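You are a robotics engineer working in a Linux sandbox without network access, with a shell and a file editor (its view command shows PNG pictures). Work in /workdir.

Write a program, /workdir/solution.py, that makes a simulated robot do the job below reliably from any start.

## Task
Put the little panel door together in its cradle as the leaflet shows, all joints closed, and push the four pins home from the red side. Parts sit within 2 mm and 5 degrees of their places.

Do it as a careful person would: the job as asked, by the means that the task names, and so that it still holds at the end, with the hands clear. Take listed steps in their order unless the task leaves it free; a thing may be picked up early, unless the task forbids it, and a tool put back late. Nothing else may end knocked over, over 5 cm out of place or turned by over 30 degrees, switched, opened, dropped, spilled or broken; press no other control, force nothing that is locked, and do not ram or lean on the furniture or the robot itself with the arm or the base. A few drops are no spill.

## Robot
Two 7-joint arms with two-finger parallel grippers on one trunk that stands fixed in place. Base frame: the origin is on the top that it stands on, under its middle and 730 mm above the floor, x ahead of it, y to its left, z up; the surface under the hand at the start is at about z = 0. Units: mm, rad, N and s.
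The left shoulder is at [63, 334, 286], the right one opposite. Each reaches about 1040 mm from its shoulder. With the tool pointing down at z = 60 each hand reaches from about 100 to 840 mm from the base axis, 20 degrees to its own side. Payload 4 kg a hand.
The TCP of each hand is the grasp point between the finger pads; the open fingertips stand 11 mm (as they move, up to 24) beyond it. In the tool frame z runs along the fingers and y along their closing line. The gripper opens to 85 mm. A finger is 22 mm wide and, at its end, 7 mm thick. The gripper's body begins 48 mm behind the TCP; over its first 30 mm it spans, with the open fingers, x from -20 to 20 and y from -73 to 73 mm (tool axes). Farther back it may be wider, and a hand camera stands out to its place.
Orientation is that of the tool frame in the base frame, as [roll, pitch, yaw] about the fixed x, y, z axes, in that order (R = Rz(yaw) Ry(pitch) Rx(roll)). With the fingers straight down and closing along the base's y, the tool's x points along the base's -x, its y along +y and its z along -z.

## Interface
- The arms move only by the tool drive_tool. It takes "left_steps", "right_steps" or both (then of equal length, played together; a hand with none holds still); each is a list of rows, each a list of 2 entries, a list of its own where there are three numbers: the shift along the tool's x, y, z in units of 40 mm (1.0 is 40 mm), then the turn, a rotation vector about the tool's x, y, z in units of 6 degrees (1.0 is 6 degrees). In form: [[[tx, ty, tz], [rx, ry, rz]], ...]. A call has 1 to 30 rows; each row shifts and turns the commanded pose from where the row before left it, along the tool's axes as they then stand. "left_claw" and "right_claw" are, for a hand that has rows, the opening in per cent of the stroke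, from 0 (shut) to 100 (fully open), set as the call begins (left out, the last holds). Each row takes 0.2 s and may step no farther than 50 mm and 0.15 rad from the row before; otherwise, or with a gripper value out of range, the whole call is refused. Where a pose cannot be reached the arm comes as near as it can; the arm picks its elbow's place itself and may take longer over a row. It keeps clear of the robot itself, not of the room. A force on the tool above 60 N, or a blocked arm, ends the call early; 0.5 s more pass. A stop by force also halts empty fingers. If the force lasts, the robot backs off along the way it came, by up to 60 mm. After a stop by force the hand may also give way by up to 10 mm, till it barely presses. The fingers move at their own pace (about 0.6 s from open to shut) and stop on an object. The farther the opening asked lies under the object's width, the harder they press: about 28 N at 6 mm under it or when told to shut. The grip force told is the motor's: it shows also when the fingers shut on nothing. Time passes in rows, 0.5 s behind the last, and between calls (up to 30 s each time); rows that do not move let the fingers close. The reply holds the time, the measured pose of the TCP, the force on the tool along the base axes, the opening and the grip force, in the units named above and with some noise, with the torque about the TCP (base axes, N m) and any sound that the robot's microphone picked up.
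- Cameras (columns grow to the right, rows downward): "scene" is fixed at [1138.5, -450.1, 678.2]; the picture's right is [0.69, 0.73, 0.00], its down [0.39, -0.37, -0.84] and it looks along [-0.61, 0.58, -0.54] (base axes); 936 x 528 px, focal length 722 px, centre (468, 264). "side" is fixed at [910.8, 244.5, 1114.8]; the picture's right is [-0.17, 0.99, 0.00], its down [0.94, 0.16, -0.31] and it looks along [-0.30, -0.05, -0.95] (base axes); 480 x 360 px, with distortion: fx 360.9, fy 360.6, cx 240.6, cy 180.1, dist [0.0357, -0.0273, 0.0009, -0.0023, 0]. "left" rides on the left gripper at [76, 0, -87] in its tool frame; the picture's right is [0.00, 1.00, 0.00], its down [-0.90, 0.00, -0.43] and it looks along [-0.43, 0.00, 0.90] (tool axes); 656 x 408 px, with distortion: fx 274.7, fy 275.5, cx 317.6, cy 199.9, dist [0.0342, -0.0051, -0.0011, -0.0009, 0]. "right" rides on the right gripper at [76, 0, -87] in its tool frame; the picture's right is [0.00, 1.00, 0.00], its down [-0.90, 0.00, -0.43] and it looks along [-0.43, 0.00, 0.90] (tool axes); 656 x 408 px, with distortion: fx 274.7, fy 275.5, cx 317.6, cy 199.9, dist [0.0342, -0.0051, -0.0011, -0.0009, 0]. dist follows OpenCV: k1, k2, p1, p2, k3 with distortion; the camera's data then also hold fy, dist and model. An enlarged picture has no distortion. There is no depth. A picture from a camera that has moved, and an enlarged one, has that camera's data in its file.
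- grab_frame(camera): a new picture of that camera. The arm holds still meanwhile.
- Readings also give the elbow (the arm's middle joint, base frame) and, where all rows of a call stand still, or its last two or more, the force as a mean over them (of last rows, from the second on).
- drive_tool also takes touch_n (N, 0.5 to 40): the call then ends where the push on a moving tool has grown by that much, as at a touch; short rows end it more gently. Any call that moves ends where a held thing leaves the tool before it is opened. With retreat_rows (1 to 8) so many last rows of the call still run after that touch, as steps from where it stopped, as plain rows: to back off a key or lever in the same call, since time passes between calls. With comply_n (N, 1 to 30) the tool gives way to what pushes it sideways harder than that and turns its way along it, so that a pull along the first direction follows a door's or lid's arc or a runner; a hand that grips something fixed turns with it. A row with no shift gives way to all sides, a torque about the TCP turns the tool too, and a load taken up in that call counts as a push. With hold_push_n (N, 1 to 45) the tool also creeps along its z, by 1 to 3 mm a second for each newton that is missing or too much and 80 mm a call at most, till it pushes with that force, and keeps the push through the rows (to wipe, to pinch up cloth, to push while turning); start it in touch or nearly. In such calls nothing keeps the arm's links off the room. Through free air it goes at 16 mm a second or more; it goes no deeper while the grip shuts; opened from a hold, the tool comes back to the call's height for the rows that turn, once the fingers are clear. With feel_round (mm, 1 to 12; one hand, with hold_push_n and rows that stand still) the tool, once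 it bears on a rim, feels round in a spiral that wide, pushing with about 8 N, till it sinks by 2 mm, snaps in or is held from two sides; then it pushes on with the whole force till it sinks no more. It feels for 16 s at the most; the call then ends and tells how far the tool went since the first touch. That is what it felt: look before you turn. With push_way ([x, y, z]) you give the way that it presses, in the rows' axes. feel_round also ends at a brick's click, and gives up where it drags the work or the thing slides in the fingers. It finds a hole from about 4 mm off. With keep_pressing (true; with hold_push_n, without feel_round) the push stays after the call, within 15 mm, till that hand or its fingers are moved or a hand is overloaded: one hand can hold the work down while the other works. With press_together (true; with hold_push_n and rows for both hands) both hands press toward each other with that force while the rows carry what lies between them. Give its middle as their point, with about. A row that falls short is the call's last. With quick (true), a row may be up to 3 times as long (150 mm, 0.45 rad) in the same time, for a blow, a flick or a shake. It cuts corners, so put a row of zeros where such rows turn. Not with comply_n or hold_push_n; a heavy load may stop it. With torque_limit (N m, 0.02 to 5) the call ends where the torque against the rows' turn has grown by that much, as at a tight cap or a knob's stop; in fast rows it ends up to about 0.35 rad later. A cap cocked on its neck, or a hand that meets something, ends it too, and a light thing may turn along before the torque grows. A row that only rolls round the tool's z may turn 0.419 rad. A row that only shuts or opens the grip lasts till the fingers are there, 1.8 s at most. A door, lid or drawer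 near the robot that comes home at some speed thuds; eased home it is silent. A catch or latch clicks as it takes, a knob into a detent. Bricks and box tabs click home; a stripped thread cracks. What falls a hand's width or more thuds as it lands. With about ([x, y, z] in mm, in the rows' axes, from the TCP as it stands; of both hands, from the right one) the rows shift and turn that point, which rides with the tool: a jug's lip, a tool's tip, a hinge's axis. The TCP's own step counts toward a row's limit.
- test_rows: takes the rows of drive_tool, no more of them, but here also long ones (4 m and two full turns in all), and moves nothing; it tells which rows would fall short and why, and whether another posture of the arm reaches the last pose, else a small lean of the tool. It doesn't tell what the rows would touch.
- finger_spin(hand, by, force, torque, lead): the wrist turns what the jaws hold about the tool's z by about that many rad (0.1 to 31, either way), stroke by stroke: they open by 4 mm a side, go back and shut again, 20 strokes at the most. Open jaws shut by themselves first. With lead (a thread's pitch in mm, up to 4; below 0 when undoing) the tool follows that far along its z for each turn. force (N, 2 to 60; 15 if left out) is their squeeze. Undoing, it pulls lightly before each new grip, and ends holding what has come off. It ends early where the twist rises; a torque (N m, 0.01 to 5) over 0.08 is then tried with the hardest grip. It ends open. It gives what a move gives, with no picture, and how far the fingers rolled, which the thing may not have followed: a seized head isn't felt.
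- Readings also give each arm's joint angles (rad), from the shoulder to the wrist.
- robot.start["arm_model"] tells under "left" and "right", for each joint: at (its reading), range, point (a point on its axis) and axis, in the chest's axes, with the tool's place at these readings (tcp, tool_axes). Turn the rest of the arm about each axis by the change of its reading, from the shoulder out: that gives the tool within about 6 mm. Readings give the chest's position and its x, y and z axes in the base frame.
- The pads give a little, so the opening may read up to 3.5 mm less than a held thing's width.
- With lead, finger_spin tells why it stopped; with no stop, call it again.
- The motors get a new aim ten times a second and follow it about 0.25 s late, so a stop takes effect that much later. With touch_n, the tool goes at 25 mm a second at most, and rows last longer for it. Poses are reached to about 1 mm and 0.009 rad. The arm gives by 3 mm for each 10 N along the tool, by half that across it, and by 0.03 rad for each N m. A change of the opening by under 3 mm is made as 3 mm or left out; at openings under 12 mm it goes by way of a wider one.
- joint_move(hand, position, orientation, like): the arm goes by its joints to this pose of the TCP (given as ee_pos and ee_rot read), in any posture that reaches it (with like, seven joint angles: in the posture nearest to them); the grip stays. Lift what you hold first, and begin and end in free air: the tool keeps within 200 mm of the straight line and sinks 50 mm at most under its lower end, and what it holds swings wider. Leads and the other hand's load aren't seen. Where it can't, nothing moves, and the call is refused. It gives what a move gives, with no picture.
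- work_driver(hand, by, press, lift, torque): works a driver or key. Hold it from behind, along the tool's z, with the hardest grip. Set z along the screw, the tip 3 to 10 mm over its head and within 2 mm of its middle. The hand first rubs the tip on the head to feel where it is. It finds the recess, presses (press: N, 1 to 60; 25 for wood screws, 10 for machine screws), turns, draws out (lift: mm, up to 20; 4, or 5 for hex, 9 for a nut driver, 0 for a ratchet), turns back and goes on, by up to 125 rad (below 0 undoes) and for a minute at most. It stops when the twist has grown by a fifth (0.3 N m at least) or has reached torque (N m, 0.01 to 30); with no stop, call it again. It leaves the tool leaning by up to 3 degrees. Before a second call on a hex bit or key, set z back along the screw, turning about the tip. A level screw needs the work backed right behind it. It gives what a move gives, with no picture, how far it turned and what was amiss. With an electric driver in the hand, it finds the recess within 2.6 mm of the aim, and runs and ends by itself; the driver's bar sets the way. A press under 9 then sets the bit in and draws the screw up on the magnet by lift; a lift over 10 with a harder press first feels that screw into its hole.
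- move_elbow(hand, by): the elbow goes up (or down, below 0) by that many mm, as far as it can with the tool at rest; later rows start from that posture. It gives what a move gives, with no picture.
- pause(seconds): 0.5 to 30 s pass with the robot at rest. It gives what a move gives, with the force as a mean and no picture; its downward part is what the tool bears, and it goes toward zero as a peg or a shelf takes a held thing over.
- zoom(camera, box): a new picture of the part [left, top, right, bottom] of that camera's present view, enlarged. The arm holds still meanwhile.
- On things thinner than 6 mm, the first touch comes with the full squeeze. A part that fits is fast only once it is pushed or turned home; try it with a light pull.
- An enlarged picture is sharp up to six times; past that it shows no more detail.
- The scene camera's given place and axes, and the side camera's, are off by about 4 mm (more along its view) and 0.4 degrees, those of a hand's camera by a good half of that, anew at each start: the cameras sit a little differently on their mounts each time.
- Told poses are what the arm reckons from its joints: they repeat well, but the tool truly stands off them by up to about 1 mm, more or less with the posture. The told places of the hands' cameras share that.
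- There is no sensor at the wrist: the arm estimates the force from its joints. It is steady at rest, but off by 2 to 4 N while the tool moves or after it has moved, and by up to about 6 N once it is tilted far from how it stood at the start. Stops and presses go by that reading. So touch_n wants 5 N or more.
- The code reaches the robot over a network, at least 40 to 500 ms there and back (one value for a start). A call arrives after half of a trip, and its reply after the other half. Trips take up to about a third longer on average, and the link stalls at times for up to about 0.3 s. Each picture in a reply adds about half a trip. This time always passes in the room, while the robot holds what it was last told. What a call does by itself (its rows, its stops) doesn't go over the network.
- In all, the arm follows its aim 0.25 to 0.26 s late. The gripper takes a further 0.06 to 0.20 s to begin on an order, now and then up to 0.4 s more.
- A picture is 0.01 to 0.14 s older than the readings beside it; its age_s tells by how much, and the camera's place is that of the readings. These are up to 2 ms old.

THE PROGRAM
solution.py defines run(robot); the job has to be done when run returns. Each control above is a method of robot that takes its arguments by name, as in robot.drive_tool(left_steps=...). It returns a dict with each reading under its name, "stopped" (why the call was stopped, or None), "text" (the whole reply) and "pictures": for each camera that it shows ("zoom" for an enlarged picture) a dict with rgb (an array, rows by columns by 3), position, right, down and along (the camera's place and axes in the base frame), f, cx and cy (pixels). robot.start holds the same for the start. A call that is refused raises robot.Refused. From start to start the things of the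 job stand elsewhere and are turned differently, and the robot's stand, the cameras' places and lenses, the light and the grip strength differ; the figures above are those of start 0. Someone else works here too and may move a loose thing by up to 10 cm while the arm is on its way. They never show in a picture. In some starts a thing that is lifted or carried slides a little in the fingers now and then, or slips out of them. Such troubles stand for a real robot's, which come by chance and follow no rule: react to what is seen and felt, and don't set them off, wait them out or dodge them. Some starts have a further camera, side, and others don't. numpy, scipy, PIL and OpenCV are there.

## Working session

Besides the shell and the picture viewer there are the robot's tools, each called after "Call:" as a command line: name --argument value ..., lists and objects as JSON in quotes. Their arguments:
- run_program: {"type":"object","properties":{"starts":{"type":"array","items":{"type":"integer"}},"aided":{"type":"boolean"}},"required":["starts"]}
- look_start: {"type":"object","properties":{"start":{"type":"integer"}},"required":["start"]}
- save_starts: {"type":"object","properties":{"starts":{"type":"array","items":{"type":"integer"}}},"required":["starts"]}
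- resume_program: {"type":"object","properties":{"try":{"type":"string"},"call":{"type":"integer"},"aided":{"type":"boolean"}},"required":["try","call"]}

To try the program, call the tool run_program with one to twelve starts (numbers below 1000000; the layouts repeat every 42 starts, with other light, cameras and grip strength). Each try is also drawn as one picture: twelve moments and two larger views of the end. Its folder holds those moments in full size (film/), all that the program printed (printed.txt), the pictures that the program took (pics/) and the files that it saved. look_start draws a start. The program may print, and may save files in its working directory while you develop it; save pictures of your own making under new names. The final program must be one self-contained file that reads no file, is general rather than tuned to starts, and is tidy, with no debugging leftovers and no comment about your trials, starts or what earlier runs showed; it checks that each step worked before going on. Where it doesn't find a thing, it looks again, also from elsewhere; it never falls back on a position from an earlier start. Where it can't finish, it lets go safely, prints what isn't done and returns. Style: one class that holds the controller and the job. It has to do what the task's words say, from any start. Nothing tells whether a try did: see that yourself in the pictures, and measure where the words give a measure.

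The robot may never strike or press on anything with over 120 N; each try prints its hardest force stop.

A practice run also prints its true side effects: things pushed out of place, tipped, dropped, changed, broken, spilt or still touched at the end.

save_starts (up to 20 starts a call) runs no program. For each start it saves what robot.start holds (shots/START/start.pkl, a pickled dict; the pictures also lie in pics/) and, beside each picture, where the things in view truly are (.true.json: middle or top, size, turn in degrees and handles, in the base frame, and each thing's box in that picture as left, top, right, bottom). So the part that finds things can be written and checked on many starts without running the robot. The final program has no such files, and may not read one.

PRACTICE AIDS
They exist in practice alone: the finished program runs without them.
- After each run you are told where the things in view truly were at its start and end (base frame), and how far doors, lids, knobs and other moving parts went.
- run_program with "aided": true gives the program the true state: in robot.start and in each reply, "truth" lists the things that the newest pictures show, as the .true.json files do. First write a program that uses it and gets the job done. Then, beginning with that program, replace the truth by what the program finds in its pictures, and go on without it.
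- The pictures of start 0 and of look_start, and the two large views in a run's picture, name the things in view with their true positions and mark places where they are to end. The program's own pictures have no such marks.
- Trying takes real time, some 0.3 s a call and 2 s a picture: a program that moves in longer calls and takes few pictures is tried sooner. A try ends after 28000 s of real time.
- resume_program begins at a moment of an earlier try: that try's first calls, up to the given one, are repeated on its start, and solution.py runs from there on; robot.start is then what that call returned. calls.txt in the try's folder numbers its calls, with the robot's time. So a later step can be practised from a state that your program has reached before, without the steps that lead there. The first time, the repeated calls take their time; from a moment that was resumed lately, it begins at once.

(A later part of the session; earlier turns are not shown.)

```bash
cd /workdir && cat dev/a_geom.py dev/b_shapes.py
```

```text
"""Assembles the little panel door in its cradle and pins it from the red side.

Lengths are in mm, angles in rad, poses are 4 x 4 matrices in the robot's base frame.
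"""
from collections import Counter
from itertools import chain, combinations, islice, product
from types import SimpleNamespace as Record

import cv2
import numpy as np
from scipy.sparse.csgraph import dijkstra
from scipy.spatial import ConvexHull
from scipy.spatial.transform import Rotation

X, Y, Z = np.eye(3)
DEG = np.pi / 180
HANDS = ("left", "right")


# ---------------------------------------------------------------- poses

def unit(v):
    v = np.asarray(v, float)
    return v / np.maximum(np.linalg.norm(v, axis=-1, keepdims=True), 1e-12)


def turn(rotvec):
    return Rotation.from_rotvec(rotvec).as_matrix()


def turn_of(R):
    return Rotation.from_matrix(R).as_rotvec()


def pose(R=None, p=(0, 0, 0)):
    R = np.eye(3) if R is None else np.asarray(R, float)
    p = np.asarray(p, float)
    T = np.zeros(np.broadcast_shapes(R.shape[:-2], p.shape[:-1]) + (4, 4))
    T[..., :3, :3], T[..., :3, 3], T[..., 3, 3] = R, p, 1
    return T


def inverse(T):
    R = np.swapaxes(T[..., :3, :3], -1, -2)
    return pose(R, -(R @ T[..., :3, 3:])[..., 0])


def apply(T, points):
    return np.asarray(points, float) @ np.swapaxes(T[..., :3, :3], -1, -2) + (
        T[:3, 3] if T.ndim == 2 else T[..., None, :3, 3])


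def trued(T):
    """T with the rounding errors of its rotation taken out."""
    return pose(Rotation.from_matrix(T[:3, :3]).as_matrix(), T[:3, 3])


def shifted(T, v):
    return pose(T[..., :3, :3], T[..., :3, 3] + v)


def frame(z, y):
    """The rotation with this z axis and with its y axis as near to y as it can be."""
    z = unit(z)
    x = unit(np.cross(y, z))
    return np.stack(np.broadcast_arrays(x, np.cross(z, x), z), -1)


def between(A, B, share):
    """The poses at these shares of the straight way from A to B."""
    share = np.asarray(share, float)[..., None]
    R = A[:3, :3] @ turn(share * turn_of(A[:3, :3].T @ B[:3, :3]))
    return pose(R, A[:3, 3] + share * (B[:3, 3] - A[:3, 3]))


def apart(A, B):
    """The distance and the angle between two poses."""
    return np.linalg.norm(A[:3, 3] - B[:3, 3]), np.linalg.norm(turn_of(A[:3, :3].T @ B[:3, :3]))


def wrap(angle):
    return (angle + np.pi) % (2 * np.pi) - np.pi


def pointing_down(yaw):
    """The tool's orientation with the fingers straight down and the camera looking toward yaw."""
    return axis_turn(Z, yaw) @ np.diag([-1.0, 1, -1])


def among(item, items):
    return any(item is other for other in items)


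# ---------------------------------------------------------------- arm kinematics

def axis_turn(axis, angle):
    K = np.cross(np.eye(3), axis)
    angle = np.asarray(angle, float)[..., None, None]
    return np.eye(3) + np.sin(angle) * K + (1 - np.cos(angle)) * (K @ K)


def arm_from_model(model, chest):
    """The arm's axes with all joints at zero, in the base frame."""
    points, axes = np.array(model["point"], float), unit(model["axis"])
    tool = pose(np.array(model["tool_axes"]).T, model["tcp"])
    for i, angle in enumerate(model["at"]):
        R = axis_turn(axes[i], -angle)
        back = pose(R, points[i] - R @ points[i])
        points[i + 1:], axes[i + 1:], tool = apply(back, points[i + 1:]), axes[i + 1:] @ R.T, back @ tool
    points, axes, tool = apply(chest, points), axes @ chest[:3, :3].T, chest @ tool
    tool[:3, :3] = Rotation.from_matrix(tool[:3, :3]).as_matrix()
    return Record(points=points, axes=axes, tool=tool, limits=np.array(model["range"], float),
                  signs=np.sign(axes[:, 1] + axes[:, 2]), shoulder=np.r_[points[0, :2], points[1, 2]],
                  upper=points[3, 2] - points[1, 2], fore=points[5, 2] - points[3, 2],
                  hand=tool[2, 3] - points[5, 2])


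def forward(arm, q):
    """The tool's pose, and a point on each joint's axis with that axis, at joint angles q."""
    q = np.asarray(q, float)
    T = pose(p=np.zeros(q.shape[:-1] + (3,)))
    points, axes = [], []
    for i in range(7):
        points.append(T[..., :3, :3] @ arm.points[i] + T[..., :3, 3])
        axes.append(T[..., :3, :3] @ arm.axes[i])
        R = axis_turn(arm.axes[i], q[..., i])
        T = T @ pose(R, arm.points[i] - R @ arm.points[i])
    return T @ arm.tool, np.stack(points, -2), np.stack(axes, -2)


def postures(arm, T, swivel):
    """Joint angles that bring the tool about to T, the elbow swung from its highest place by swivel.

    Returns them with the room that is left to the nearest joint limit, below 0 if out of reach.
    """
    swivel = np.asarray(swivel, float)[..., None]
    line = T[..., :3, 3] - arm.hand * T[..., :3, 2] - arm.shoulder
    reach = np.linalg.norm(line, axis=-1, keepdims=True)
    way = line / reach
    lean = np.clip((reach ** 2 + arm.upper ** 2 - arm.fore ** 2) / (2 * reach * arm.upper), -1, 1)
    side = unit(np.cross(Z, way))
    out = np.cos(swivel) * np.cross(way, side) + np.sin(swivel) * side
    upper = lean * way + np.sqrt(1 - lean ** 2) * out
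    fore = unit(line - arm.upper * upper)
    heading = np.arctan2(upper[..., 1], upper[..., 0])
    flip = np.where(np.abs(wrap(heading - np.arctan2(way[..., 1], way[..., 0]))) > np.pi / 2, -1, 1)
    a1, a2 = wrap(heading + (flip < 0) * np.pi), flip * np.arccos(np.clip(upper[..., 2], -1, 1))
    R = axis_turn(Z, a1) @ axis_turn(Y, a2)
    v = (fore[..., None, :] @ R)[..., 0, :]
    a3, a4 = np.arctan2(v[..., 1], v[..., 0]), np.arccos(np.clip(v[..., 2], -1, 1))
    W = np.swapaxes(R @ axis_turn(Z, a3) @ axis_turn(Y, a4), -1, -2) @ T[..., :3, :3] @ arm.tool[:3, :3].T
    flip = np.where(W[..., 0, 2] < -0.5 * np.abs(W[..., 1, 2]), -1, 1)
    a5 = np.arctan2(flip * W[..., 1, 2], flip * W[..., 0, 2])
    a6 = flip * np.arccos(np.clip(W[..., 2, 2], -1, 1))
    a7 = np.arctan2(flip * W[..., 2, 1], -flip * W[..., 2, 0])
    q = np.stack(np.broadcast_arrays(a1, a2, a3, a4, a5, a6, a7), -1) * arm.signs
    room = np.minimum(q - arm.limits[:, 0], arm.limits[:, 1] - q).min(-1)
    return q, np.minimum(room, (arm.upper + arm.fore - reach[..., 0]) / 50)


def track(arm, q, T, rounds=4):
    """The joint angles nearest to q that put the tool at T."""
    q = np.array(q, float)
    for _ in range(rounds):
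        now, points, axes = forward(arm, q)
        J = np.r_[np.cross(axes, now[:3, 3] - points).T / 300, axes.T]
        error = np.r_[(T[:3, 3] - now[:3, 3]) / 300, turn_of(T[:3, :3] @ now[:3, :3].T)]
        q += J.T @ np.linalg.solve(J @ J.T + 1e-4 * np.eye(6), error)
    return q


# ---------------------------------------------------------------- boxes and clearance
# A box is a 4 x 4 pose whose last row holds its half sizes.

def span(v):
    return (-v, v) if np.isscalar(v) else v


def box(x, y, z):
    ends = np.array([span(x), span(y), span(z)], float)
    B = pose(p=ends.mean(1))
    B[3, :3] = np.abs(ends[:, 1] - ends[:, 0]) / 2
    return B


def bar(a, b, across, half_x, half_y):
    """A box from a to b, its y axis toward across."""
    a, b = np.asarray(a, float), np.asarray(b, float)
    B = pose(frame(b - a, across), (a + b) / 2)
    B[..., 3, 0], B[..., 3, 1], B[..., 3, 2] = half_x, half_y, np.linalg.norm(b - a, axis=-1) / 2
    return B


def placed(T, boxes):
    rigid = boxes.copy()
    rigid[..., 3, :3] = 0
    moved = T[..., None, :, :] @ rigid
    moved[..., 3, :3] = boxes[..., 3, :3]
    return moved


def grown(boxes, margin):
    boxes = np.array(boxes)
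    boxes[..., 3, :3] += margin
    return boxes


def separation(A, B):
    """The widest gap along a separating axis for pairs of boxes, below 0 where they overlap."""
    a, b = A[:, 3, :3], B[:, 3, :3]
    R = np.swapaxes(A[:, :3, :3], 1, 2) @ B[:, :3, :3]
    t = np.einsum("nij,ni->nj", A[:, :3, :3], B[:, :3, 3] - A[:, :3, 3])
    S = np.abs(R)
    gap = np.maximum((np.abs(t) - a - np.einsum("nij,nj->ni", S, b)).max(1),
                     (np.abs(np.einsum("nij,ni->nj", R, t)) - b - np.einsum("nij,ni->nj", S, a)).max(1))
    u, v = [1, 2, 0], [2, 0, 1]
    length = np.sqrt(np.maximum(1 - R ** 2, 0))
    cross = (np.abs(t[:, v, None] * R[:, u] - t[:, u, None] * R[:, v]) - a[:, u, None] * S[:, v]
             - a[:, v, None] * S[:, u] - b[:, None, u] * S[:, :, v] - b[:, None, v] * S[:, :, u])
    return np.maximum(gap, np.where(length > 0.05, cross / np.maximum(length, 0.05), -1e9).max((1, 2)))


def clearance(moving, fixed, cap=25.0):
    """For each set of boxes in moving (..., n, 4, 4), its least gap to the fixed boxes, at most cap."""
    flat = moving.reshape(-1, 4, 4)
    gaps = np.full(len(flat), float(cap))
    middles, size = flat[:, :3, 3].copy(), np.linalg.norm(flat[:, 3, :3], axis=1)
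    if len(flat):
        low, high = (middles - size[:, None]).min(0), (middles + size[:, None]).max(0)
        fixed = fixed[separation(fixed, np.broadcast_to(box(*zip(low, high)), fixed.shape)) < cap]
    for B in fixed:
        outside = np.maximum(np.abs((middles - B[:3, 3]) @ B[:3, :3]) - B[3, :3], 0)
        near = np.nonzero(np.einsum("nc,nc->n", outside, outside) < (size + np.maximum(gaps, 0.01)) ** 2)[0]
        if len(near):
            gaps[near] = np.minimum(gaps[near], separation(flat[near], np.broadcast_to(B, (len(near), 4, 4))))
    return gaps.reshape(moving.shape[:-2]).min(-1)


# ---------------------------------------------------------------- the robot's body

def fingertip(opening):
    """How far the fingertips stand beyond the TCP."""
    return np.sqrt(57 ** 2 - (opening / 2 - 6) ** 2) - 33


def finger_boxes(opening):
    w, tip = opening / 2, fingertip(opening)
    boxes = []
    for s in (-1, 1):
        knee = (0, s * (56 + 0.22 * w), -65 - 0.54 * w)
        boxes += [box(11, (s * w, s * (w + 7)), (tip - 38, tip)),
                  box(8, (s * (w + 7), s * (w + 13.5)), (tip - 40, tip - 7)),
                  box(15, (s * (w + 1.5), s * (w + 34)), (tip - 58, tip - 38)),
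                  bar((0, s * (w + 7.5), tip - 48), (0, s * 13, -86), Y, 19.5, 6),
                  bar((0, s * (w + 27), tip - 48), knee, Y, 15, 8),
                  bar((0, s * 30, -88), np.array(knee) + (0, s * 6, -4), Y, 15, 9)]
    return np.array(boxes)


HAND_BODY = grown([box(15, 42, (-104, -49)), box(36, 36, (-146, -102)), box((-57, -30), 18, (-121, -83)),
                   box((64, 100), 17, (-118, -83)), box((36, 70), 8, (-129, -104)),
                   box((36, 80), 42, (-166, -140)), box(41, 41, (-355, -146))], 3)
NO_BOXES = np.zeros((0, 4, 4))
ROOM = np.array([box(3000, 3000, (-200, 0)), box(75, 75, (0, 140)), box((-150, 35), 45, (140, 900)),
                 box((5, 115), (275, 385), (0, 350)), box((5, 115), (-385, -275), (0, 350))])


def wall(start, way, distance, height=2000):
    """A box over all that lies farther than distance from start, that way."""
    return bar(start + distance * way, start + (distance + 500) * way, Z, 2000, height)


def hand_boxes(opening):
    return np.concatenate([finger_boxes(opening), HAND_BODY])


def link_boxes(arm, q):
    """Boxes round the forearm and the outer half of the upper arm."""
    _, points, axes = forward(arm, q)
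    ends = points[..., 2:4, :], points[..., [3, 5], :]
    way = unit(ends[1] - ends[0])
    return bar(ends[0] - 45 * way, ends[1] + 45 * way, axes[..., 3:4, :], 54, 54)


# ---------------------------------------------------------------- the things of the job

def block(x, y, z):
    return np.array(list(product(span(x), span(y), span(z))), float)


def mirrored(points, axis):
    return [points, points * (1 - 2 * axis)]


def circle(centre, radius, normal, corners=10):
    u = np.roll(normal, 1)
    angle = np.arange(corners)[:, None] * 2 * np.pi / corners
    return np.array(centre) + radius * (np.cos(angle) * u + np.sin(angle) * np.cross(normal, u))


def patch(x, y, z):
    return block(x, y, (z, z))[[0, 2, 6, 4]]


def planes_of(pieces):
    """The face planes of convex pieces, padded to one length."""
    planes = [np.unique(np.round(ConvexHull(points).equations, 6) + 0.0, axis=0) for points in pieces]
    most = max(map(len, planes))
    return np.array([np.r_[p, np.tile([0, 0, 0, -1.0], (most - len(p), 1))] for p in planes])


def inside(planes, points):
    return ((planes[..., :3] @ points.T + planes[..., 3:]).max(1) < 1e-4).any(0)


def edges_of(points, planes):
    on = np.abs(points @ planes[:, :3].T + planes[:, 3]) < 1e-3
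    for i, j in zip(*np.nonzero(np.triu(on.T.astype(int) @ on, 1) > 1)):
        ends = points[on[:, i] & on[:, j]]
        along = ends @ np.cross(planes[i, :3], planes[j, :3])
        if np.ptp(along) > 1e-3:
            yield ends[along.argmin()], ends[along.argmax()], planes[i, :3], planes[j, :3]


def face_spots(pieces, planes, count):
    """Points spread evenly over the outer faces, as rows of place, normal and the piece's number."""
    rng = np.random.default_rng(0)
    hulls = [ConvexHull(points) for points in pieces]
    corners = np.concatenate([hull.points[hull.simplices] for hull in hulls])
    tags = np.concatenate([np.c_[hull.equations[:, :3], np.full(len(hull.simplices), i)]
                           for i, hull in enumerate(hulls)])
    area = np.linalg.norm(np.cross(corners[:, 1] - corners[:, 0], corners[:, 2] - corners[:, 0]), axis=1)
    chosen = rng.choice(len(area), 5 * count, p=area / area.sum())
    points = np.einsum("nk,nkc->nc", rng.dirichlet((1.5, 1.5, 1.5), len(chosen)), corners[chosen])
    free = ~np.any([inside(planes, points + reach * tags[chosen, :3]) for reach in (0.5, 7)], axis=0)
    return np.c_[points, tags[chosen]][free][:count]


def shape(pieces, colours, boxes, marks=(), same=(), step=7.0, smooth=False):
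    """A thing's model: convex pieces with their colours, outlines marked on them, and coarse boxes.

    same lists the turns, in half turns, that leave the thing as it was.
    """
    planes = planes_of(pieces)
    edges = [edge for points, own in zip(pieces, planes) for edge in edges_of(points, own)]
    edges += [(a, b, normal, normal) for line, normal in marks for a, b in zip(line, np.roll(line, 1, 0))]
    samples = []
    for a, b, n1, n2 in edges:
        length = np.linalg.norm(b - a)
        count = max(1, round(length / np.clip(length / 5, step / 2, step)))
        points = a + (np.arange(count)[:, None] + 0.5) / count * (b - a)
        filled = np.ones(count)
        if n1 is not n2:
            u, v = 0.1 * np.linalg.pinv(np.array([n1, n2])).T
            filled = np.sum([inside(planes, points + s * u + t * v) for s, t in product((-1, 1), repeat=2)], 0)
        samples += [np.r_[p, unit(b - a), n1, n2, length / count, f == 1] for p, f in zip(points, filled) if f % 2]
    samples, spots = np.array(samples), face_spots(pieces, planes, 150)
    colours = np.array(colours + colours[-1:] * (len(pieces) - len(colours)))
    corners = np.concatenate(pieces)
    return Record(planes=planes, points=samples[:, :3], along=samples[:, 3:6], span=samples[:, 12],
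                  normals=samples[:, 6:12].reshape(-1, 2, 3), convex=samples[:, 13] > 0, smooth=smooth,
                  spots=spots[:, :3], spot_normals=spots[:, 3:6], spot_colours=colours[spots[:, 6].astype(int)],
                  boxes=np.array(boxes), radius=np.linalg.norm(corners, axis=1).max(), corners=corners,
                  same=[pose()] + [pose(turn(np.pi * axis)) for axis in same])


OAK, BEECH, GREY, RED, WALNUT, PAPER, PLAIN = range(7)
BASE_TOP, BOARD_TOP = 40.0, 9.0
MORTISE_PITCH, RAIL_BODY, RAIL_END = 117.0, 59.0, 83.0
PIN_END, PIN_NECK = 26.0, -2.0


def cradle_shape():
    def fence(sign, top):
        return np.r_[block(85, (sign * 9.35, sign * 23.35), (40, top - 3)),
                     block(85, (sign * 12.3, sign * 23.35), (top, top))]
    stop = np.r_[block((135.6, 149.7), 20, (40, 51)), block((138.6, 149.7), 20, (54, 54))]
    return shape([block(150, 70, (0, 40)), fence(1, 64), fence(-1, 54), *mirrored(stop, X)], [BEECH],
                 [box(150, 70, (0, 40)), box(85, (9.4, 23.4), (40, 64)), box(85, (-23.4, -9.4), (40, 54)),
                  box((135.6, 150), 20, (40, 54)), box((-150, -135.6), 20, (40, 54))],
                 marks=[(patch(130, (-65, -45), 40), Z)], step=10)


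def stile_shape():
    pieces = [block(135, 9, (-18, -10)), *mirrored(block(135, (3.05, 9), (-10, 18)), Y),
              *mirrored(block((127, 135), 3.05, (-10, 18)), X), *mirrored(block((10.1, 107), 3.05, (-10, 10.3)), X)]
    holes = [(circle((x * MORTISE_PITCH, 9 * y, 6), 4.1, y * Y), y * Y) for x, y in product((-1, 1), repeat=2)]
    return shape(pieces, [OAK], [box(135, 9, 18)], marks=holes, same=[Z], step=9)


def rail_shape(end):
    tenon = np.r_[block(9.85, 2.8, (RAIL_BODY, RAIL_END - 3)), block(7.5, 1.8, (RAIL_END, RAIL_END))]
    pieces = [*mirrored(block(18, (3.05, 9), RAIL_BODY), Y), block((-18 if end else -10, 10), 3.05, RAIL_BODY),
              *mirrored(tenon, Z)]
    holes = [(circle((0, 2.8 * y, 71 * z), 4.4, y * Y), y * Y) for y, z in product((-1, 1), repeat=2)]
    return shape(pieces, [OAK], [box(18, 9, RAIL_BODY), box(9.9, 2.8, RAIL_END)], marks=holes if end else (),
                 same=[X] if end else [X, Y, Z], step=7)


def panel_shape():
    pieces = [np.r_[block(47.5, 2.6, 62.5), block(45.6, 1.3, 66.5)],
              np.r_[block(36.5, 2.6, 55.5), block(24.6, 6.9, 43.6)]]
    return shape(pieces, [WALNUT], [box(47.5, 2.6, 66.5), box(31, 7, 50)], same=[X, Y, Z], step=8)


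def pin_shape():
    def lathe(*profile):
        return np.concatenate([circle((0, 0, z), r, Z, 20) for z, r in profile])
    head = lathe((PIN_NECK, 7.1), (PIN_NECK + 0.5, 7.55), (PIN_END - 1.2, 7.55), (PIN_END, 6.5))
    shaft = lathe((-PIN_END, 1.9), (-19.5, 3.8), (PIN_NECK, 3.8))
    return shape([head, shaft], [RED, PLAIN], [box(7, 7, (PIN_NECK, PIN_END)), box(3.5, 3.5, (-PIN_END, PIN_NECK))],
                 same=[k / 12 * Z for k in range(1, 24)], step=4, smooth=True)


PANEL_STANDS, PANEL_IN_STAND = ((40, -5, 0), (-40, -100, 0)), pose(p=78.5 * Z)


def rail_board_shape():
    pieces = [block(125, 155, (0, 9)), block(110, (81, 109), (9, 35))]
    boxes = [box(125, 155, (0, 9)), box(110, (81, 109), (9, 35))]
    for at in PANEL_STANDS:
        pieces += [p + at for p in [block(55, 14, (9, 21)), *mirrored(block((40, 55), 14, (21, 49)), X)]]
        boxes += list(placed(pose(p=at), np.array([box(55, 14, (9, 21)), box((40, 55), 14, (21, 49)),
                                                   box((-55, -40), 14, (21, 49))])))
    slots = [(patch((x - 10.3, x + 10.3), (91.7, 98.3), 35), Z) for x in (-80, 0, 80)]
    return shape(pieces, [GREY, BEECH], boxes, marks=slots, step=12)


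def stile_board_shape():
    holes = [(circle((-75, y, 35), 3.8, Z, 8), Z) for y in (-105, -35, 35, 105)]
    return shape([block(125, 155, (0, 9)), block((-88, -62), 125, (9, 35))], [GREY, BEECH],
                 [box(125, 155, (0, 9)), box((-88, -62), 125, (9, 35))], marks=holes, step=12)


def leaflet_shape():
    foot, top = np.array((0, -96, 1)), np.array((0, 55, 263))
    sheet = pose(frame(np.cross(X, top - foot), top - foot), foot)
    cells = [(apply(sheet, patch((x, x + 102), (y, y + 133), 0.5)), sheet[:3, 2])
             for x, y in ((-204, 6), (0, 6), (-102, 139), (102, 139), (102, 6))]
    return shape([apply(sheet, block(210, (0, 302), 0.5))], [PAPER],
                 [bar(foot, top, Y, 210, 3), box(210, 96, (0, 2)), box(140, (20, 96), (0, 200))], marks=cells, step=16)


SHAPES = {"cradle": cradle_shape(), "stile": stile_shape(), "end rail": rail_shape(True),
          "centre rail": rail_shape(False), "panel": panel_shape(), "pin": pin_shape(),
          "rail board": rail_board_shape(), "stile board": stile_board_shape(), "leaflet": leaflet_shape()}


def thing(kind, T):
    return Record(kind=kind, shape=SHAPES[kind], T=T, out=None)


def family(kind):
    return kind.split()[-1]


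def boxes_of(things):
    return np.concatenate([placed(t.T, t.shape.boxes) for t in things] + [NO_BOXES])
```

```bash
cd /workdir && cat dev/c_vision.py dev/d_grasp.py
```

```text
# ---------------------------------------------------------------- pictures

DOUBTFUL = 0.45    # with a smaller share of its outline on edges in the pictures, a thing is not there


def camera_pose(picture):
    axes = np.array([picture["right"], picture["down"], picture["along"]]).T
    return pose(Rotation.from_matrix(axes).as_matrix(), picture["position"])


def view_of(picture, mount_fix, fingers):
    told = camera_pose(picture)
    return Record(rgb=picture["rgb"], told=told, T=told @ mount_fix, fingers=grown(fingers, 2),
                  f=picture["f"], centre=np.array([picture["cx"], picture["cy"]]) - 0.5, cache={})


def cached(work):
    """Keeps what is worked out from a view's pixels with that view."""
    def once(view, *args):
        if (work, args) not in view.cache:
            view.cache[work, args] = work(view, *args)
        return view.cache[work, args]
    return once


def project(view, points):
    p = apply(inverse(view.T), points)
    depth = np.maximum(p[..., 2], 1.0)
    return view.f * p[..., :2] / depth[..., None] + view.centre, depth


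def rays(view, uv):
    return unit(np.concatenate([(uv - view.centre) / view.f, np.ones_like(uv[..., :1])], -1)) @ view.T[:3, :3].T


def in_frame(view, uv, margin=4):
    height, width = view.rgb.shape[:2]
    u, v = uv[..., 0], uv[..., 1]
    return (u > margin) & (v > margin) & (u < width - 1 - margin) & (v < height - 1 - margin)


def pixels(view, uv):
    """Row and column of the pixels nearest to uv."""
    height, width = view.rgb.shape[:2]
    return np.clip(uv[..., 1] + 0.5, 0, height - 1).astype(int), np.clip(uv[..., 0] + 0.5, 0, width - 1).astype(int)


@cached
def tones(view, blur):
    """Brightness, warmth and yellowness, on a log scale so that shade changes only the first."""
    light = np.log(cv2.GaussianBlur(view.rgb.astype(np.float32), (0, 0), blur) + 10)
    return light @ np.float32([[0.35, 1, -1], [0.5, 0, 2], [0.15, -1, -1]])


def box_planes(boxes):
    normals = np.swapaxes(boxes[:, :3, :3], 1, 2)
    normals = np.concatenate([normals, -normals], 1)
    offsets = -np.einsum("bkc,bc->bk", normals, boxes[:, :3, 3]) - np.tile(boxes[:, 3, :3], 2)
    return np.concatenate([normals, offsets[..., None]], -1)


def blocked(points, eye, planes):
    """Which points have one of the convex pieces between them and the eye."""
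    start = planes[..., :3] @ points.T + planes[..., 3:] + 0.05
    rate = (planes[..., :3] @ eye + planes[..., 3] + 0.05)[..., None] - start
    t = -start / np.where(np.abs(rate) < 1e-9, 1e-9, rate)
    enter, leave = np.where(rate < -1e-9, t, 0).max(1), np.where(rate < -1e-9, 1, t).min(1)
    return (np.minimum(leave, 1) > np.maximum(enter, 0) + 5e-4).any(0)


def in_sight(view, part, local, screens, wanted):
    """The numbers of those wanted points of the part that the view shows."""
    eye, world = view.T[:3, 3], apply(part.T, local)
    keep = np.nonzero(wanted & in_frame(view, project(view, world)[0]))[0]
    keep = keep[~blocked(local[keep], apply(inverse(part.T), eye), part.shape.planes)]
    return keep[~blocked(world[keep], eye, box_planes(np.concatenate([view.fingers, grown(screens, -0.8)])))]


def outline(view, part, screens):
    """The points on the part's edges that the view shows, and how its moves shift them across the edges."""
    form, C = part.shape, view.T
    facing = np.einsum("nkc,nc->nk", form.normals, apply(inverse(part.T), C[:3, 3]) - form.points) > 0
    wanted = facing.any(1)
    if form.smooth:
        wanted &= (facing[:, 0] != facing[:, 1]) | (np.prod(form.normals, axis=1).sum(1) < 0.85)
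    keep = in_sight(view, part, form.points, screens, wanted)
    points, along = apply(part.T, form.points[keep]), form.along[keep] @ part.T[:3, :3].T
    uv, depth = project(view, points)
    run = (project(view, points + 0.1 * along)[0] - uv) * 10 * form.span[keep, None]
    across, length = unit(run)[:, ::-1] * (-1, 1), np.linalg.norm(run, axis=1)
    shift = np.c_[across * view.f, -(across * (uv - view.centre)).sum(1)] / depth[:, None] @ C[:3, :3].T
    return Record(view=view, index=keep, points=points, uv=uv, run=run, across=across, scale=view.f / depth,
                  weight=np.minimum(length / 8, 1.5), shift=shift)


def contrast(line, reach):
    """How strong an edge the picture has at each offset across the outline, up to reach mm off."""
    width = max(reach * np.median(line.scale), 2.5)
    step = max(0.5, width / 20)
    offsets = step * np.arange(-np.ceil(width / step) - 3, np.ceil(width / step) + 4)
    image = tones(line.view, 0.6 * 2 ** max(0, round(np.log2(step * 1.3))))
    grid = (line.uv[:, None, None] + line.across[:, None, None] * offsets[:, None, None]
            + line.run[:, None, None] * np.linspace(-0.4, 0.4, 5)[:, None]).astype(np.float32)
    profile = cv2.remap(image, grid.reshape(len(grid), -1, 2), None, cv2.INTER_LINEAR, borderMode=cv2.BORDER_REPLICATE)
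    profile = profile.reshape(len(grid), -1, 5, 3).mean(2)
    return offsets[2:-2], np.linalg.norm((profile[:, 4:] - profile[:, :-4]) * (1, 0.7, 0.7), axis=-1), width


def peaks_of(strength):
    peak = np.zeros(strength.shape)
    peak[:, 1:-1] = (strength[:, 1:-1] > strength[:, :-2]) & (strength[:, 1:-1] >= strength[:, 2:])
    return peak * strength ** 2 / (strength ** 2 + 0.09 ** 2)


def nearest_edges(line, reach):
    """For each point of the outline the offset of the picture's edge in pixels, and how sure that edge is."""
    offsets, strength, width = contrast(line, reach)
    peaks = peaks_of(strength)
    best = np.clip((peaks * np.exp(-2 * (offsets / width) ** 2)).argmax(1), 1, len(offsets) - 2)
    each = np.arange(len(best))
    before, at, after = (strength[each, best + k] for k in (-1, 0, 1))
    fine = np.clip(0.5 * (before - after) / np.minimum(before - 2 * at + after, -1e-6), -0.5, 0.5)
    return offsets[best] + fine * (offsets[1] - offsets[0]), peaks[each, best], width


def outlines(views, parts, screens):
    """The outlines of parts that move as one, about the middle of the first."""
    lines = [outline(view, part, np.concatenate([screens, boxes_of([p for p in parts if p is not part])]))
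             for view, part in product(views, parts)]
    for line in lines:
        line.J = np.c_[line.shift, np.cross(line.points - parts[0].T[:3, 3], line.shift)]
    return [line for line in lines if len(line.uv) > 2]


def nudge(parts, step):
    middle = pose(p=parts[0].T[:3, 3])
    change = nudged(middle, step) @ inverse(middle)
    for part in parts:
        part.T = change @ part.T


def nudged(T, step):
    return pose(turn(step[3:]) @ T[:3, :3], T[:3, 3] + step[:3])


def step_to(A, B):
    return np.r_[B[:3, 3] - A[:3, 3], turn_of(B[:3, :3] @ A[:3, :3].T)]


def freedom(shift, angle, axes=np.eye(3)):
    """How far a pose may be off, in mm and degrees along the axes: the root of its covariance."""
    return np.kron(np.eye(2), axes) * np.r_[np.ones(3) * shift, np.ones(3) * angle * DEG]


def snap(parts, views, screens, free):
    """Searches the poses that free allows for the one whose outline lies best on the pictures' edges."""
    lines = outlines(views, parts, screens)
    if not lines:
        return
    tables = []
    for line in lines:
        spread = np.linalg.norm(line.J @ free, axis=1) / line.scale
        offsets, strength, _ = contrast(line, 2.5 * np.percentile(spread, 80) + 1)
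        tables.append((line, offsets, peaks_of(strength).astype(np.float32)))
    rng, kept = np.random.default_rng(0), np.zeros((1, 6))
    for spread, count in ((1.0, 1500), (0.45, 500), (0.2, 400), (0.1, 300)):
        tried = np.r_[kept, kept[rng.integers(len(kept), size=count)] + spread * rng.normal(size=(count, 6))]
        score = -0.3 * (tried ** 2).sum(1)
        for line, offsets, peaks in tables:
            blur = 0.8 + 3 * spread
            table = np.minimum(cv2.GaussianBlur(peaks, (25, 1), blur) * blur * 2.5, 1)
            table -= table.mean(1, keepdims=True)
            table[:, [0, -1]] = 0
            at = (tried @ (line.J @ free).T - offsets[0]) / (offsets[1] - offsets[0]) + 0.5
            score += table[np.arange(len(table)), np.clip(at, 0, len(offsets) - 1).astype(int)] @ line.weight
        kept = tried[np.argsort(-score)[:max(4, int(24 * spread))]]
    nudge(parts, free @ kept[0])


def fit(parts, views, screens, free, reaches=(2.5, 1.6, 1.0, 0.7), search=True):
    """Moves the parts as one, as far as free lets them, till their edges lie on those in the pictures.

    Returns the covariance of the pose.
    """
    start, prior = parts[0].T, np.linalg.inv(free @ free.T)
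    if search:
        snap(parts, views, screens, free)
    for reach in reaches:
        H, g = prior.copy(), prior @ step_to(parts[0].T, start)
        for line in outlines(views, parts, screens):
            offset, sure, width = nearest_edges(line, reach)
            weight = line.weight * sure / (1 + (3 * offset / width) ** 2) / (1 + (0.25 * line.scale) ** 2)
            H += line.J.T @ (line.J * weight[:, None])
            g += line.J.T @ (weight * offset)
        nudge(parts, np.linalg.solve(H, g))
    return np.linalg.inv(H)


def calibrate(part, views, screens):
    """Fits a standing thing together with the camera's error on its mount, and returns that error."""
    H = np.diag(np.r_[freedom((5, 5, 0.3), (0.1, 0.1, 3)).diagonal(), freedom(2.5, 0.2).diagonal()] ** -2)
    g = np.zeros(12)
    for view in views:
        seen = thing(part.kind, part.T)
        view.T, R = view.told, view.told[:3, :3]
        fit([seen], [view], screens, freedom((4, 4, 3), (0.3, 0.3, 0.8)))
        spread = fit([seen], [view], screens, freedom(10, 3), search=False) + freedom(0.2, 0.03) ** 2
        lever = np.cross(R.T, (seen.T - view.T)[:3, 3]).T
        J = np.c_[np.eye(6), -np.block([[R, lever], [0 * R, R]])]
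        H += J.T @ np.linalg.solve(spread, J)
        g += J.T @ np.linalg.solve(spread, step_to(part.T, seen.T))
    step = np.linalg.solve(H, g)
    part.T = nudged(part.T, step[:6])
    return nudged(pose(), step[6:])


def edge_support(parts, views, screens, within=0.8):
    """The share of the parts' outline that lies on edges in the pictures, and how much outline shows."""
    found = total = 0.0
    for line in outlines(views, parts, screens):
        offset, sure, _ = nearest_edges(line, within)
        found += line.weight @ (sure * np.exp(-0.5 * (offset / np.maximum(within * line.scale, 0.9)) ** 2))
        total += line.weight.sum()
    return found / max(total, 1e-6), total


def refit(parts, views, screens, freedoms, enough=0.68):
    """Fits the parts with ever more freedom till the pictures bear them out; returns how far they do."""
    best, seen = 0.0, parts
    for free in freedoms:
        tried = [thing(part.kind, part.T) for part in parts]
        fit(tried, views, screens, free)
        share = edge_support(tried, views, screens)[0]
        if share > best + 0.04:
            best, seen = share, tried
        if best > enough:
            break
    for part, other in zip(parts, seen if best > DOUBTFUL else parts):
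        part.T = other.T
    return best


# ---------------------------------------------------------------- grasps and places

def grasps_on(closing, width, along, face, tips, enough, toll=0.0):
    """Grasps that close along an axis on a pair of faces, as rows of (pose, width, cost).

    face and tips give the faces' extent and the fingertips' places, along and across; enough is the
    area of pad on the face that makes a full grip.
    """
    axes = np.array([along, np.cross(closing, along)])
    pad = np.array(list(product(np.arange(0.5, 38), np.arange(-10.5, 11))))
    low, high = np.array([span(face[0]), span(face[1])]).T
    for angle, tip in product(np.arange(24) * 15 * DEG, product(*tips)):
        c, s = np.cos(angle), np.sin(angle)
        touch = tip - pad @ np.array([(c, s), (-s, c)])
        touch = touch[((touch > low) & (touch < high)).all(1)]
        if len(touch) > 0.4 * enough:
            way = (c, s) @ axes
            cost = toll + 4 * max(1 - len(touch) / enough, 0) + abs(touch[:, 0].mean() - (low + high)[0] / 2) / 40
            for sign in (1, -1):
                yield pose(frame(way, sign * closing), tip @ axes - fingertip(width) * way), width, cost


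def grasp_table(kind, *sets):
    """The grasps that leave the open hand clear of the part, without those that its symmetry repeats."""
    form, rows, seen = SHAPES[kind], [], set()
    for G, width, cost in (row for rows_of_set in sets for row in rows_of_set):
        key = min(tuple(np.round(S @ G + 1e-3, 1).ravel() + 0.0) for S in form.same[::len(form.same) // 12 * 6 or 1])
        if key not in seen:
            seen.add(key)
            rows.append((G, width, cost))
    G, width, cost = map(np.array, zip(*rows))
    free = clearance(placed(G, HAND_BODY), form.boxes) > 3
    for each in np.unique(width):
        free[width == each] &= clearance(placed(G[width == each], finger_boxes(each + 7)), form.boxes) > 1.5
    return Record(G=G[free], width=width[free], cost=cost[free])


def rail_grasps(kind):
    places = (-45, -30, -15, 0, 15, 30, 45)
    return grasp_table(kind, grasps_on(X, 36, Z, (RAIL_BODY, 9), (places, (-6, -3, 0, 3, 6)), 270),
                       grasps_on(Y, 18, Z, (RAIL_BODY, 18), (places, (-12, -5, 5, 12)), 400),
                       *(grasps_on(X, 19.7, Z, ((s * 61, s * 80)[::s], 2.8), ((s * 64, s * 73), (-5, 0, 5)), 100, toll=7)
                         for s in (-1, 1)))


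GRASPS = {
    "stile": grasp_table("stile", grasps_on(Y, 18, X, (135, 18), ((-60, -25, 0, 25, 60), (-8, -5, -2, 2, 5, 8)), 400),
                         grasps_on(Y, 18, X, (135, 18), ((-115, -90, 90, 115), (-2, 2)), 400, toll=5),
                         grasps_on(Y, 18, X, (135, 18), ((-25, 0, 25), (-11, 11)), 250, toll=5),
                         grasps_on(Z, 36, X, (135, 9), ((-60, 0, 60), (-6, -2, 2, 6)), 300)),
    "end rail": rail_grasps("end rail"), "centre rail": rail_grasps("centre rail"),
    "panel": grasp_table("panel", grasps_on(Y, 13.8, X, (24.6, 43.6), ((-10, 0, 10), (-28, -18, 0, 18, 28)), 480)),
    "pin": grasp_table("pin", grasps_on(Y, 15, Z, ((PIN_NECK, PIN_END), 1),
                                        ((2, 6, 10, 14, 18), (-10, -5, -3, -1, 1, 3, 5, 10)), 40),
                       grasps_on(Z, 52, X, (2, 2), ((-5, 0, 5), (-5, 0, 5)), 16, toll=6))}


def presses():
    """The tool's poses, in a pin's frame, that set the shut fingers' tip or its edge on the pin's head."""
    G = []
    for angle, sign in product(np.array([0, 30, 45, 60, 75]) * DEG, (1, -1)):
        way = turn(angle * Y) @ -Z
        G.append(pose(frame(way, sign * Y), PIN_END * Z - 11 * (angle > 0) * np.cross(way, Y) - fingertip(0) * way))
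    return Record(G=np.array(G), width=np.zeros(len(G)), cost=np.zeros(len(G)))


PRESSES = presses()
SCOOP_OPENING, PANEL_LENGTH = 50.0, 133.0
PANEL_ENDS = np.array([same @ pose(p=(0, -1.3, -PANEL_LENGTH / 2)) for same in SHAPES["panel"].same])


def scooping(path, slope, roll, bite):
    """The tool's poses that set a fingertip bite mm under a flat panel's end, tip the panel up and go down over it.

    path holds the end's poses as it is first pushed along, with z across the panel and y up. In the last pose
    the panel's foot lies in the plane on which the fingers close.
    """
    share, foot = np.linspace(0, 1, 22)[:, None], pose(p=PANEL_LENGTH * Z)
    tipped = path[-1] @ foot @ pose(turn((58 * DEG + np.arcsin(path[-1, 2, 2])) * share * X)) @ inverse(foot)
    pad = np.r_[path[:1] @ pose(turn(slope * X), -7 * Z), path @ pose(turn(slope * X), 3 * Z),
                tipped @ pose(turn((slope + (13 * DEG - slope) * share) * X), (3 + 10 * share ** 2) * Z)]
    pad = np.r_[pad, pad[-1] @ pose(p=np.linspace(0, 37 - bite, 5)[1:, None] * Z)]
    return pad @ pose(turn(roll * Z), (0, SCOOP_OPENING / 2, bite - fingertip(SCOOP_OPENING)))


# The side that is up where a part is laid down, and the angle from which it is left to fall on that side.
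RESTS_ON = {"stile": [(Z, 0), (-Z, 0), (Y, 0)], "end rail": [(Y, 0), (X, 0), (-X, 0), (Y, 48), (Y, -48)],
            "centre rail": [(Y, 0), (X, 0), (Y, 48)], "panel": [], "pin": [(Y, 0)]}


def stop_on(T, out, place=None, aloft=False, after=None, snag=0.0):
    """An end of a part's move, at T, with the vector along which the part leaves it or comes to it.

    It is a place in the door, a meeting aloft, or else a spot where the part lies, or falls over to after.
    snag tells how far the part has to push others aside to leave.
    """
    return Record(T=T, out=out, place=place, aloft=aloft, after=T if after is None else after, snag=snag)


def slot(name, kind, p, R=None, out=Z, depth=24.0, yields=False):
    """A part's place in the cradle's frame, entered from depth mm away toward out.

    Where something yields to a miss, the force does not tell of one.
    """
    return Record(name=name, kind=kind, T=pose(R, p), out=out, depth=depth, yields=yields, part=None)


def job_steps():
    """The leaflet's steps, each with the places that it fills."""
    sides = ((-1, "first"), (1, "second"))
    return [[slot("bottom stile", "stile", (0, 0, 58))],
            [slot("centre rail", "centre rail", (0, 0, 135))]
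            + [slot(f"{name} end rail", "end rail", (s * MORTISE_PITCH, 0, 135), turn(np.pi * (s > 0) * Z))
               for s, name in sides],
            [slot(f"{name} panel", "panel", (s * MORTISE_PITCH / 2, 0, 134.8), depth=126) for s, name in sides],
            [slot("top stile", "stile", (0, 0, 212), turn(np.pi * X), yields=True)],
            *([slot(f"{name} {level} pin", "pin", (s * MORTISE_PITCH, -9 + PIN_NECK, z), frame(-Y, Z), -Y)
               for s, name in sides] for level, z in (("lower", 64), ("upper", 206)))]
```

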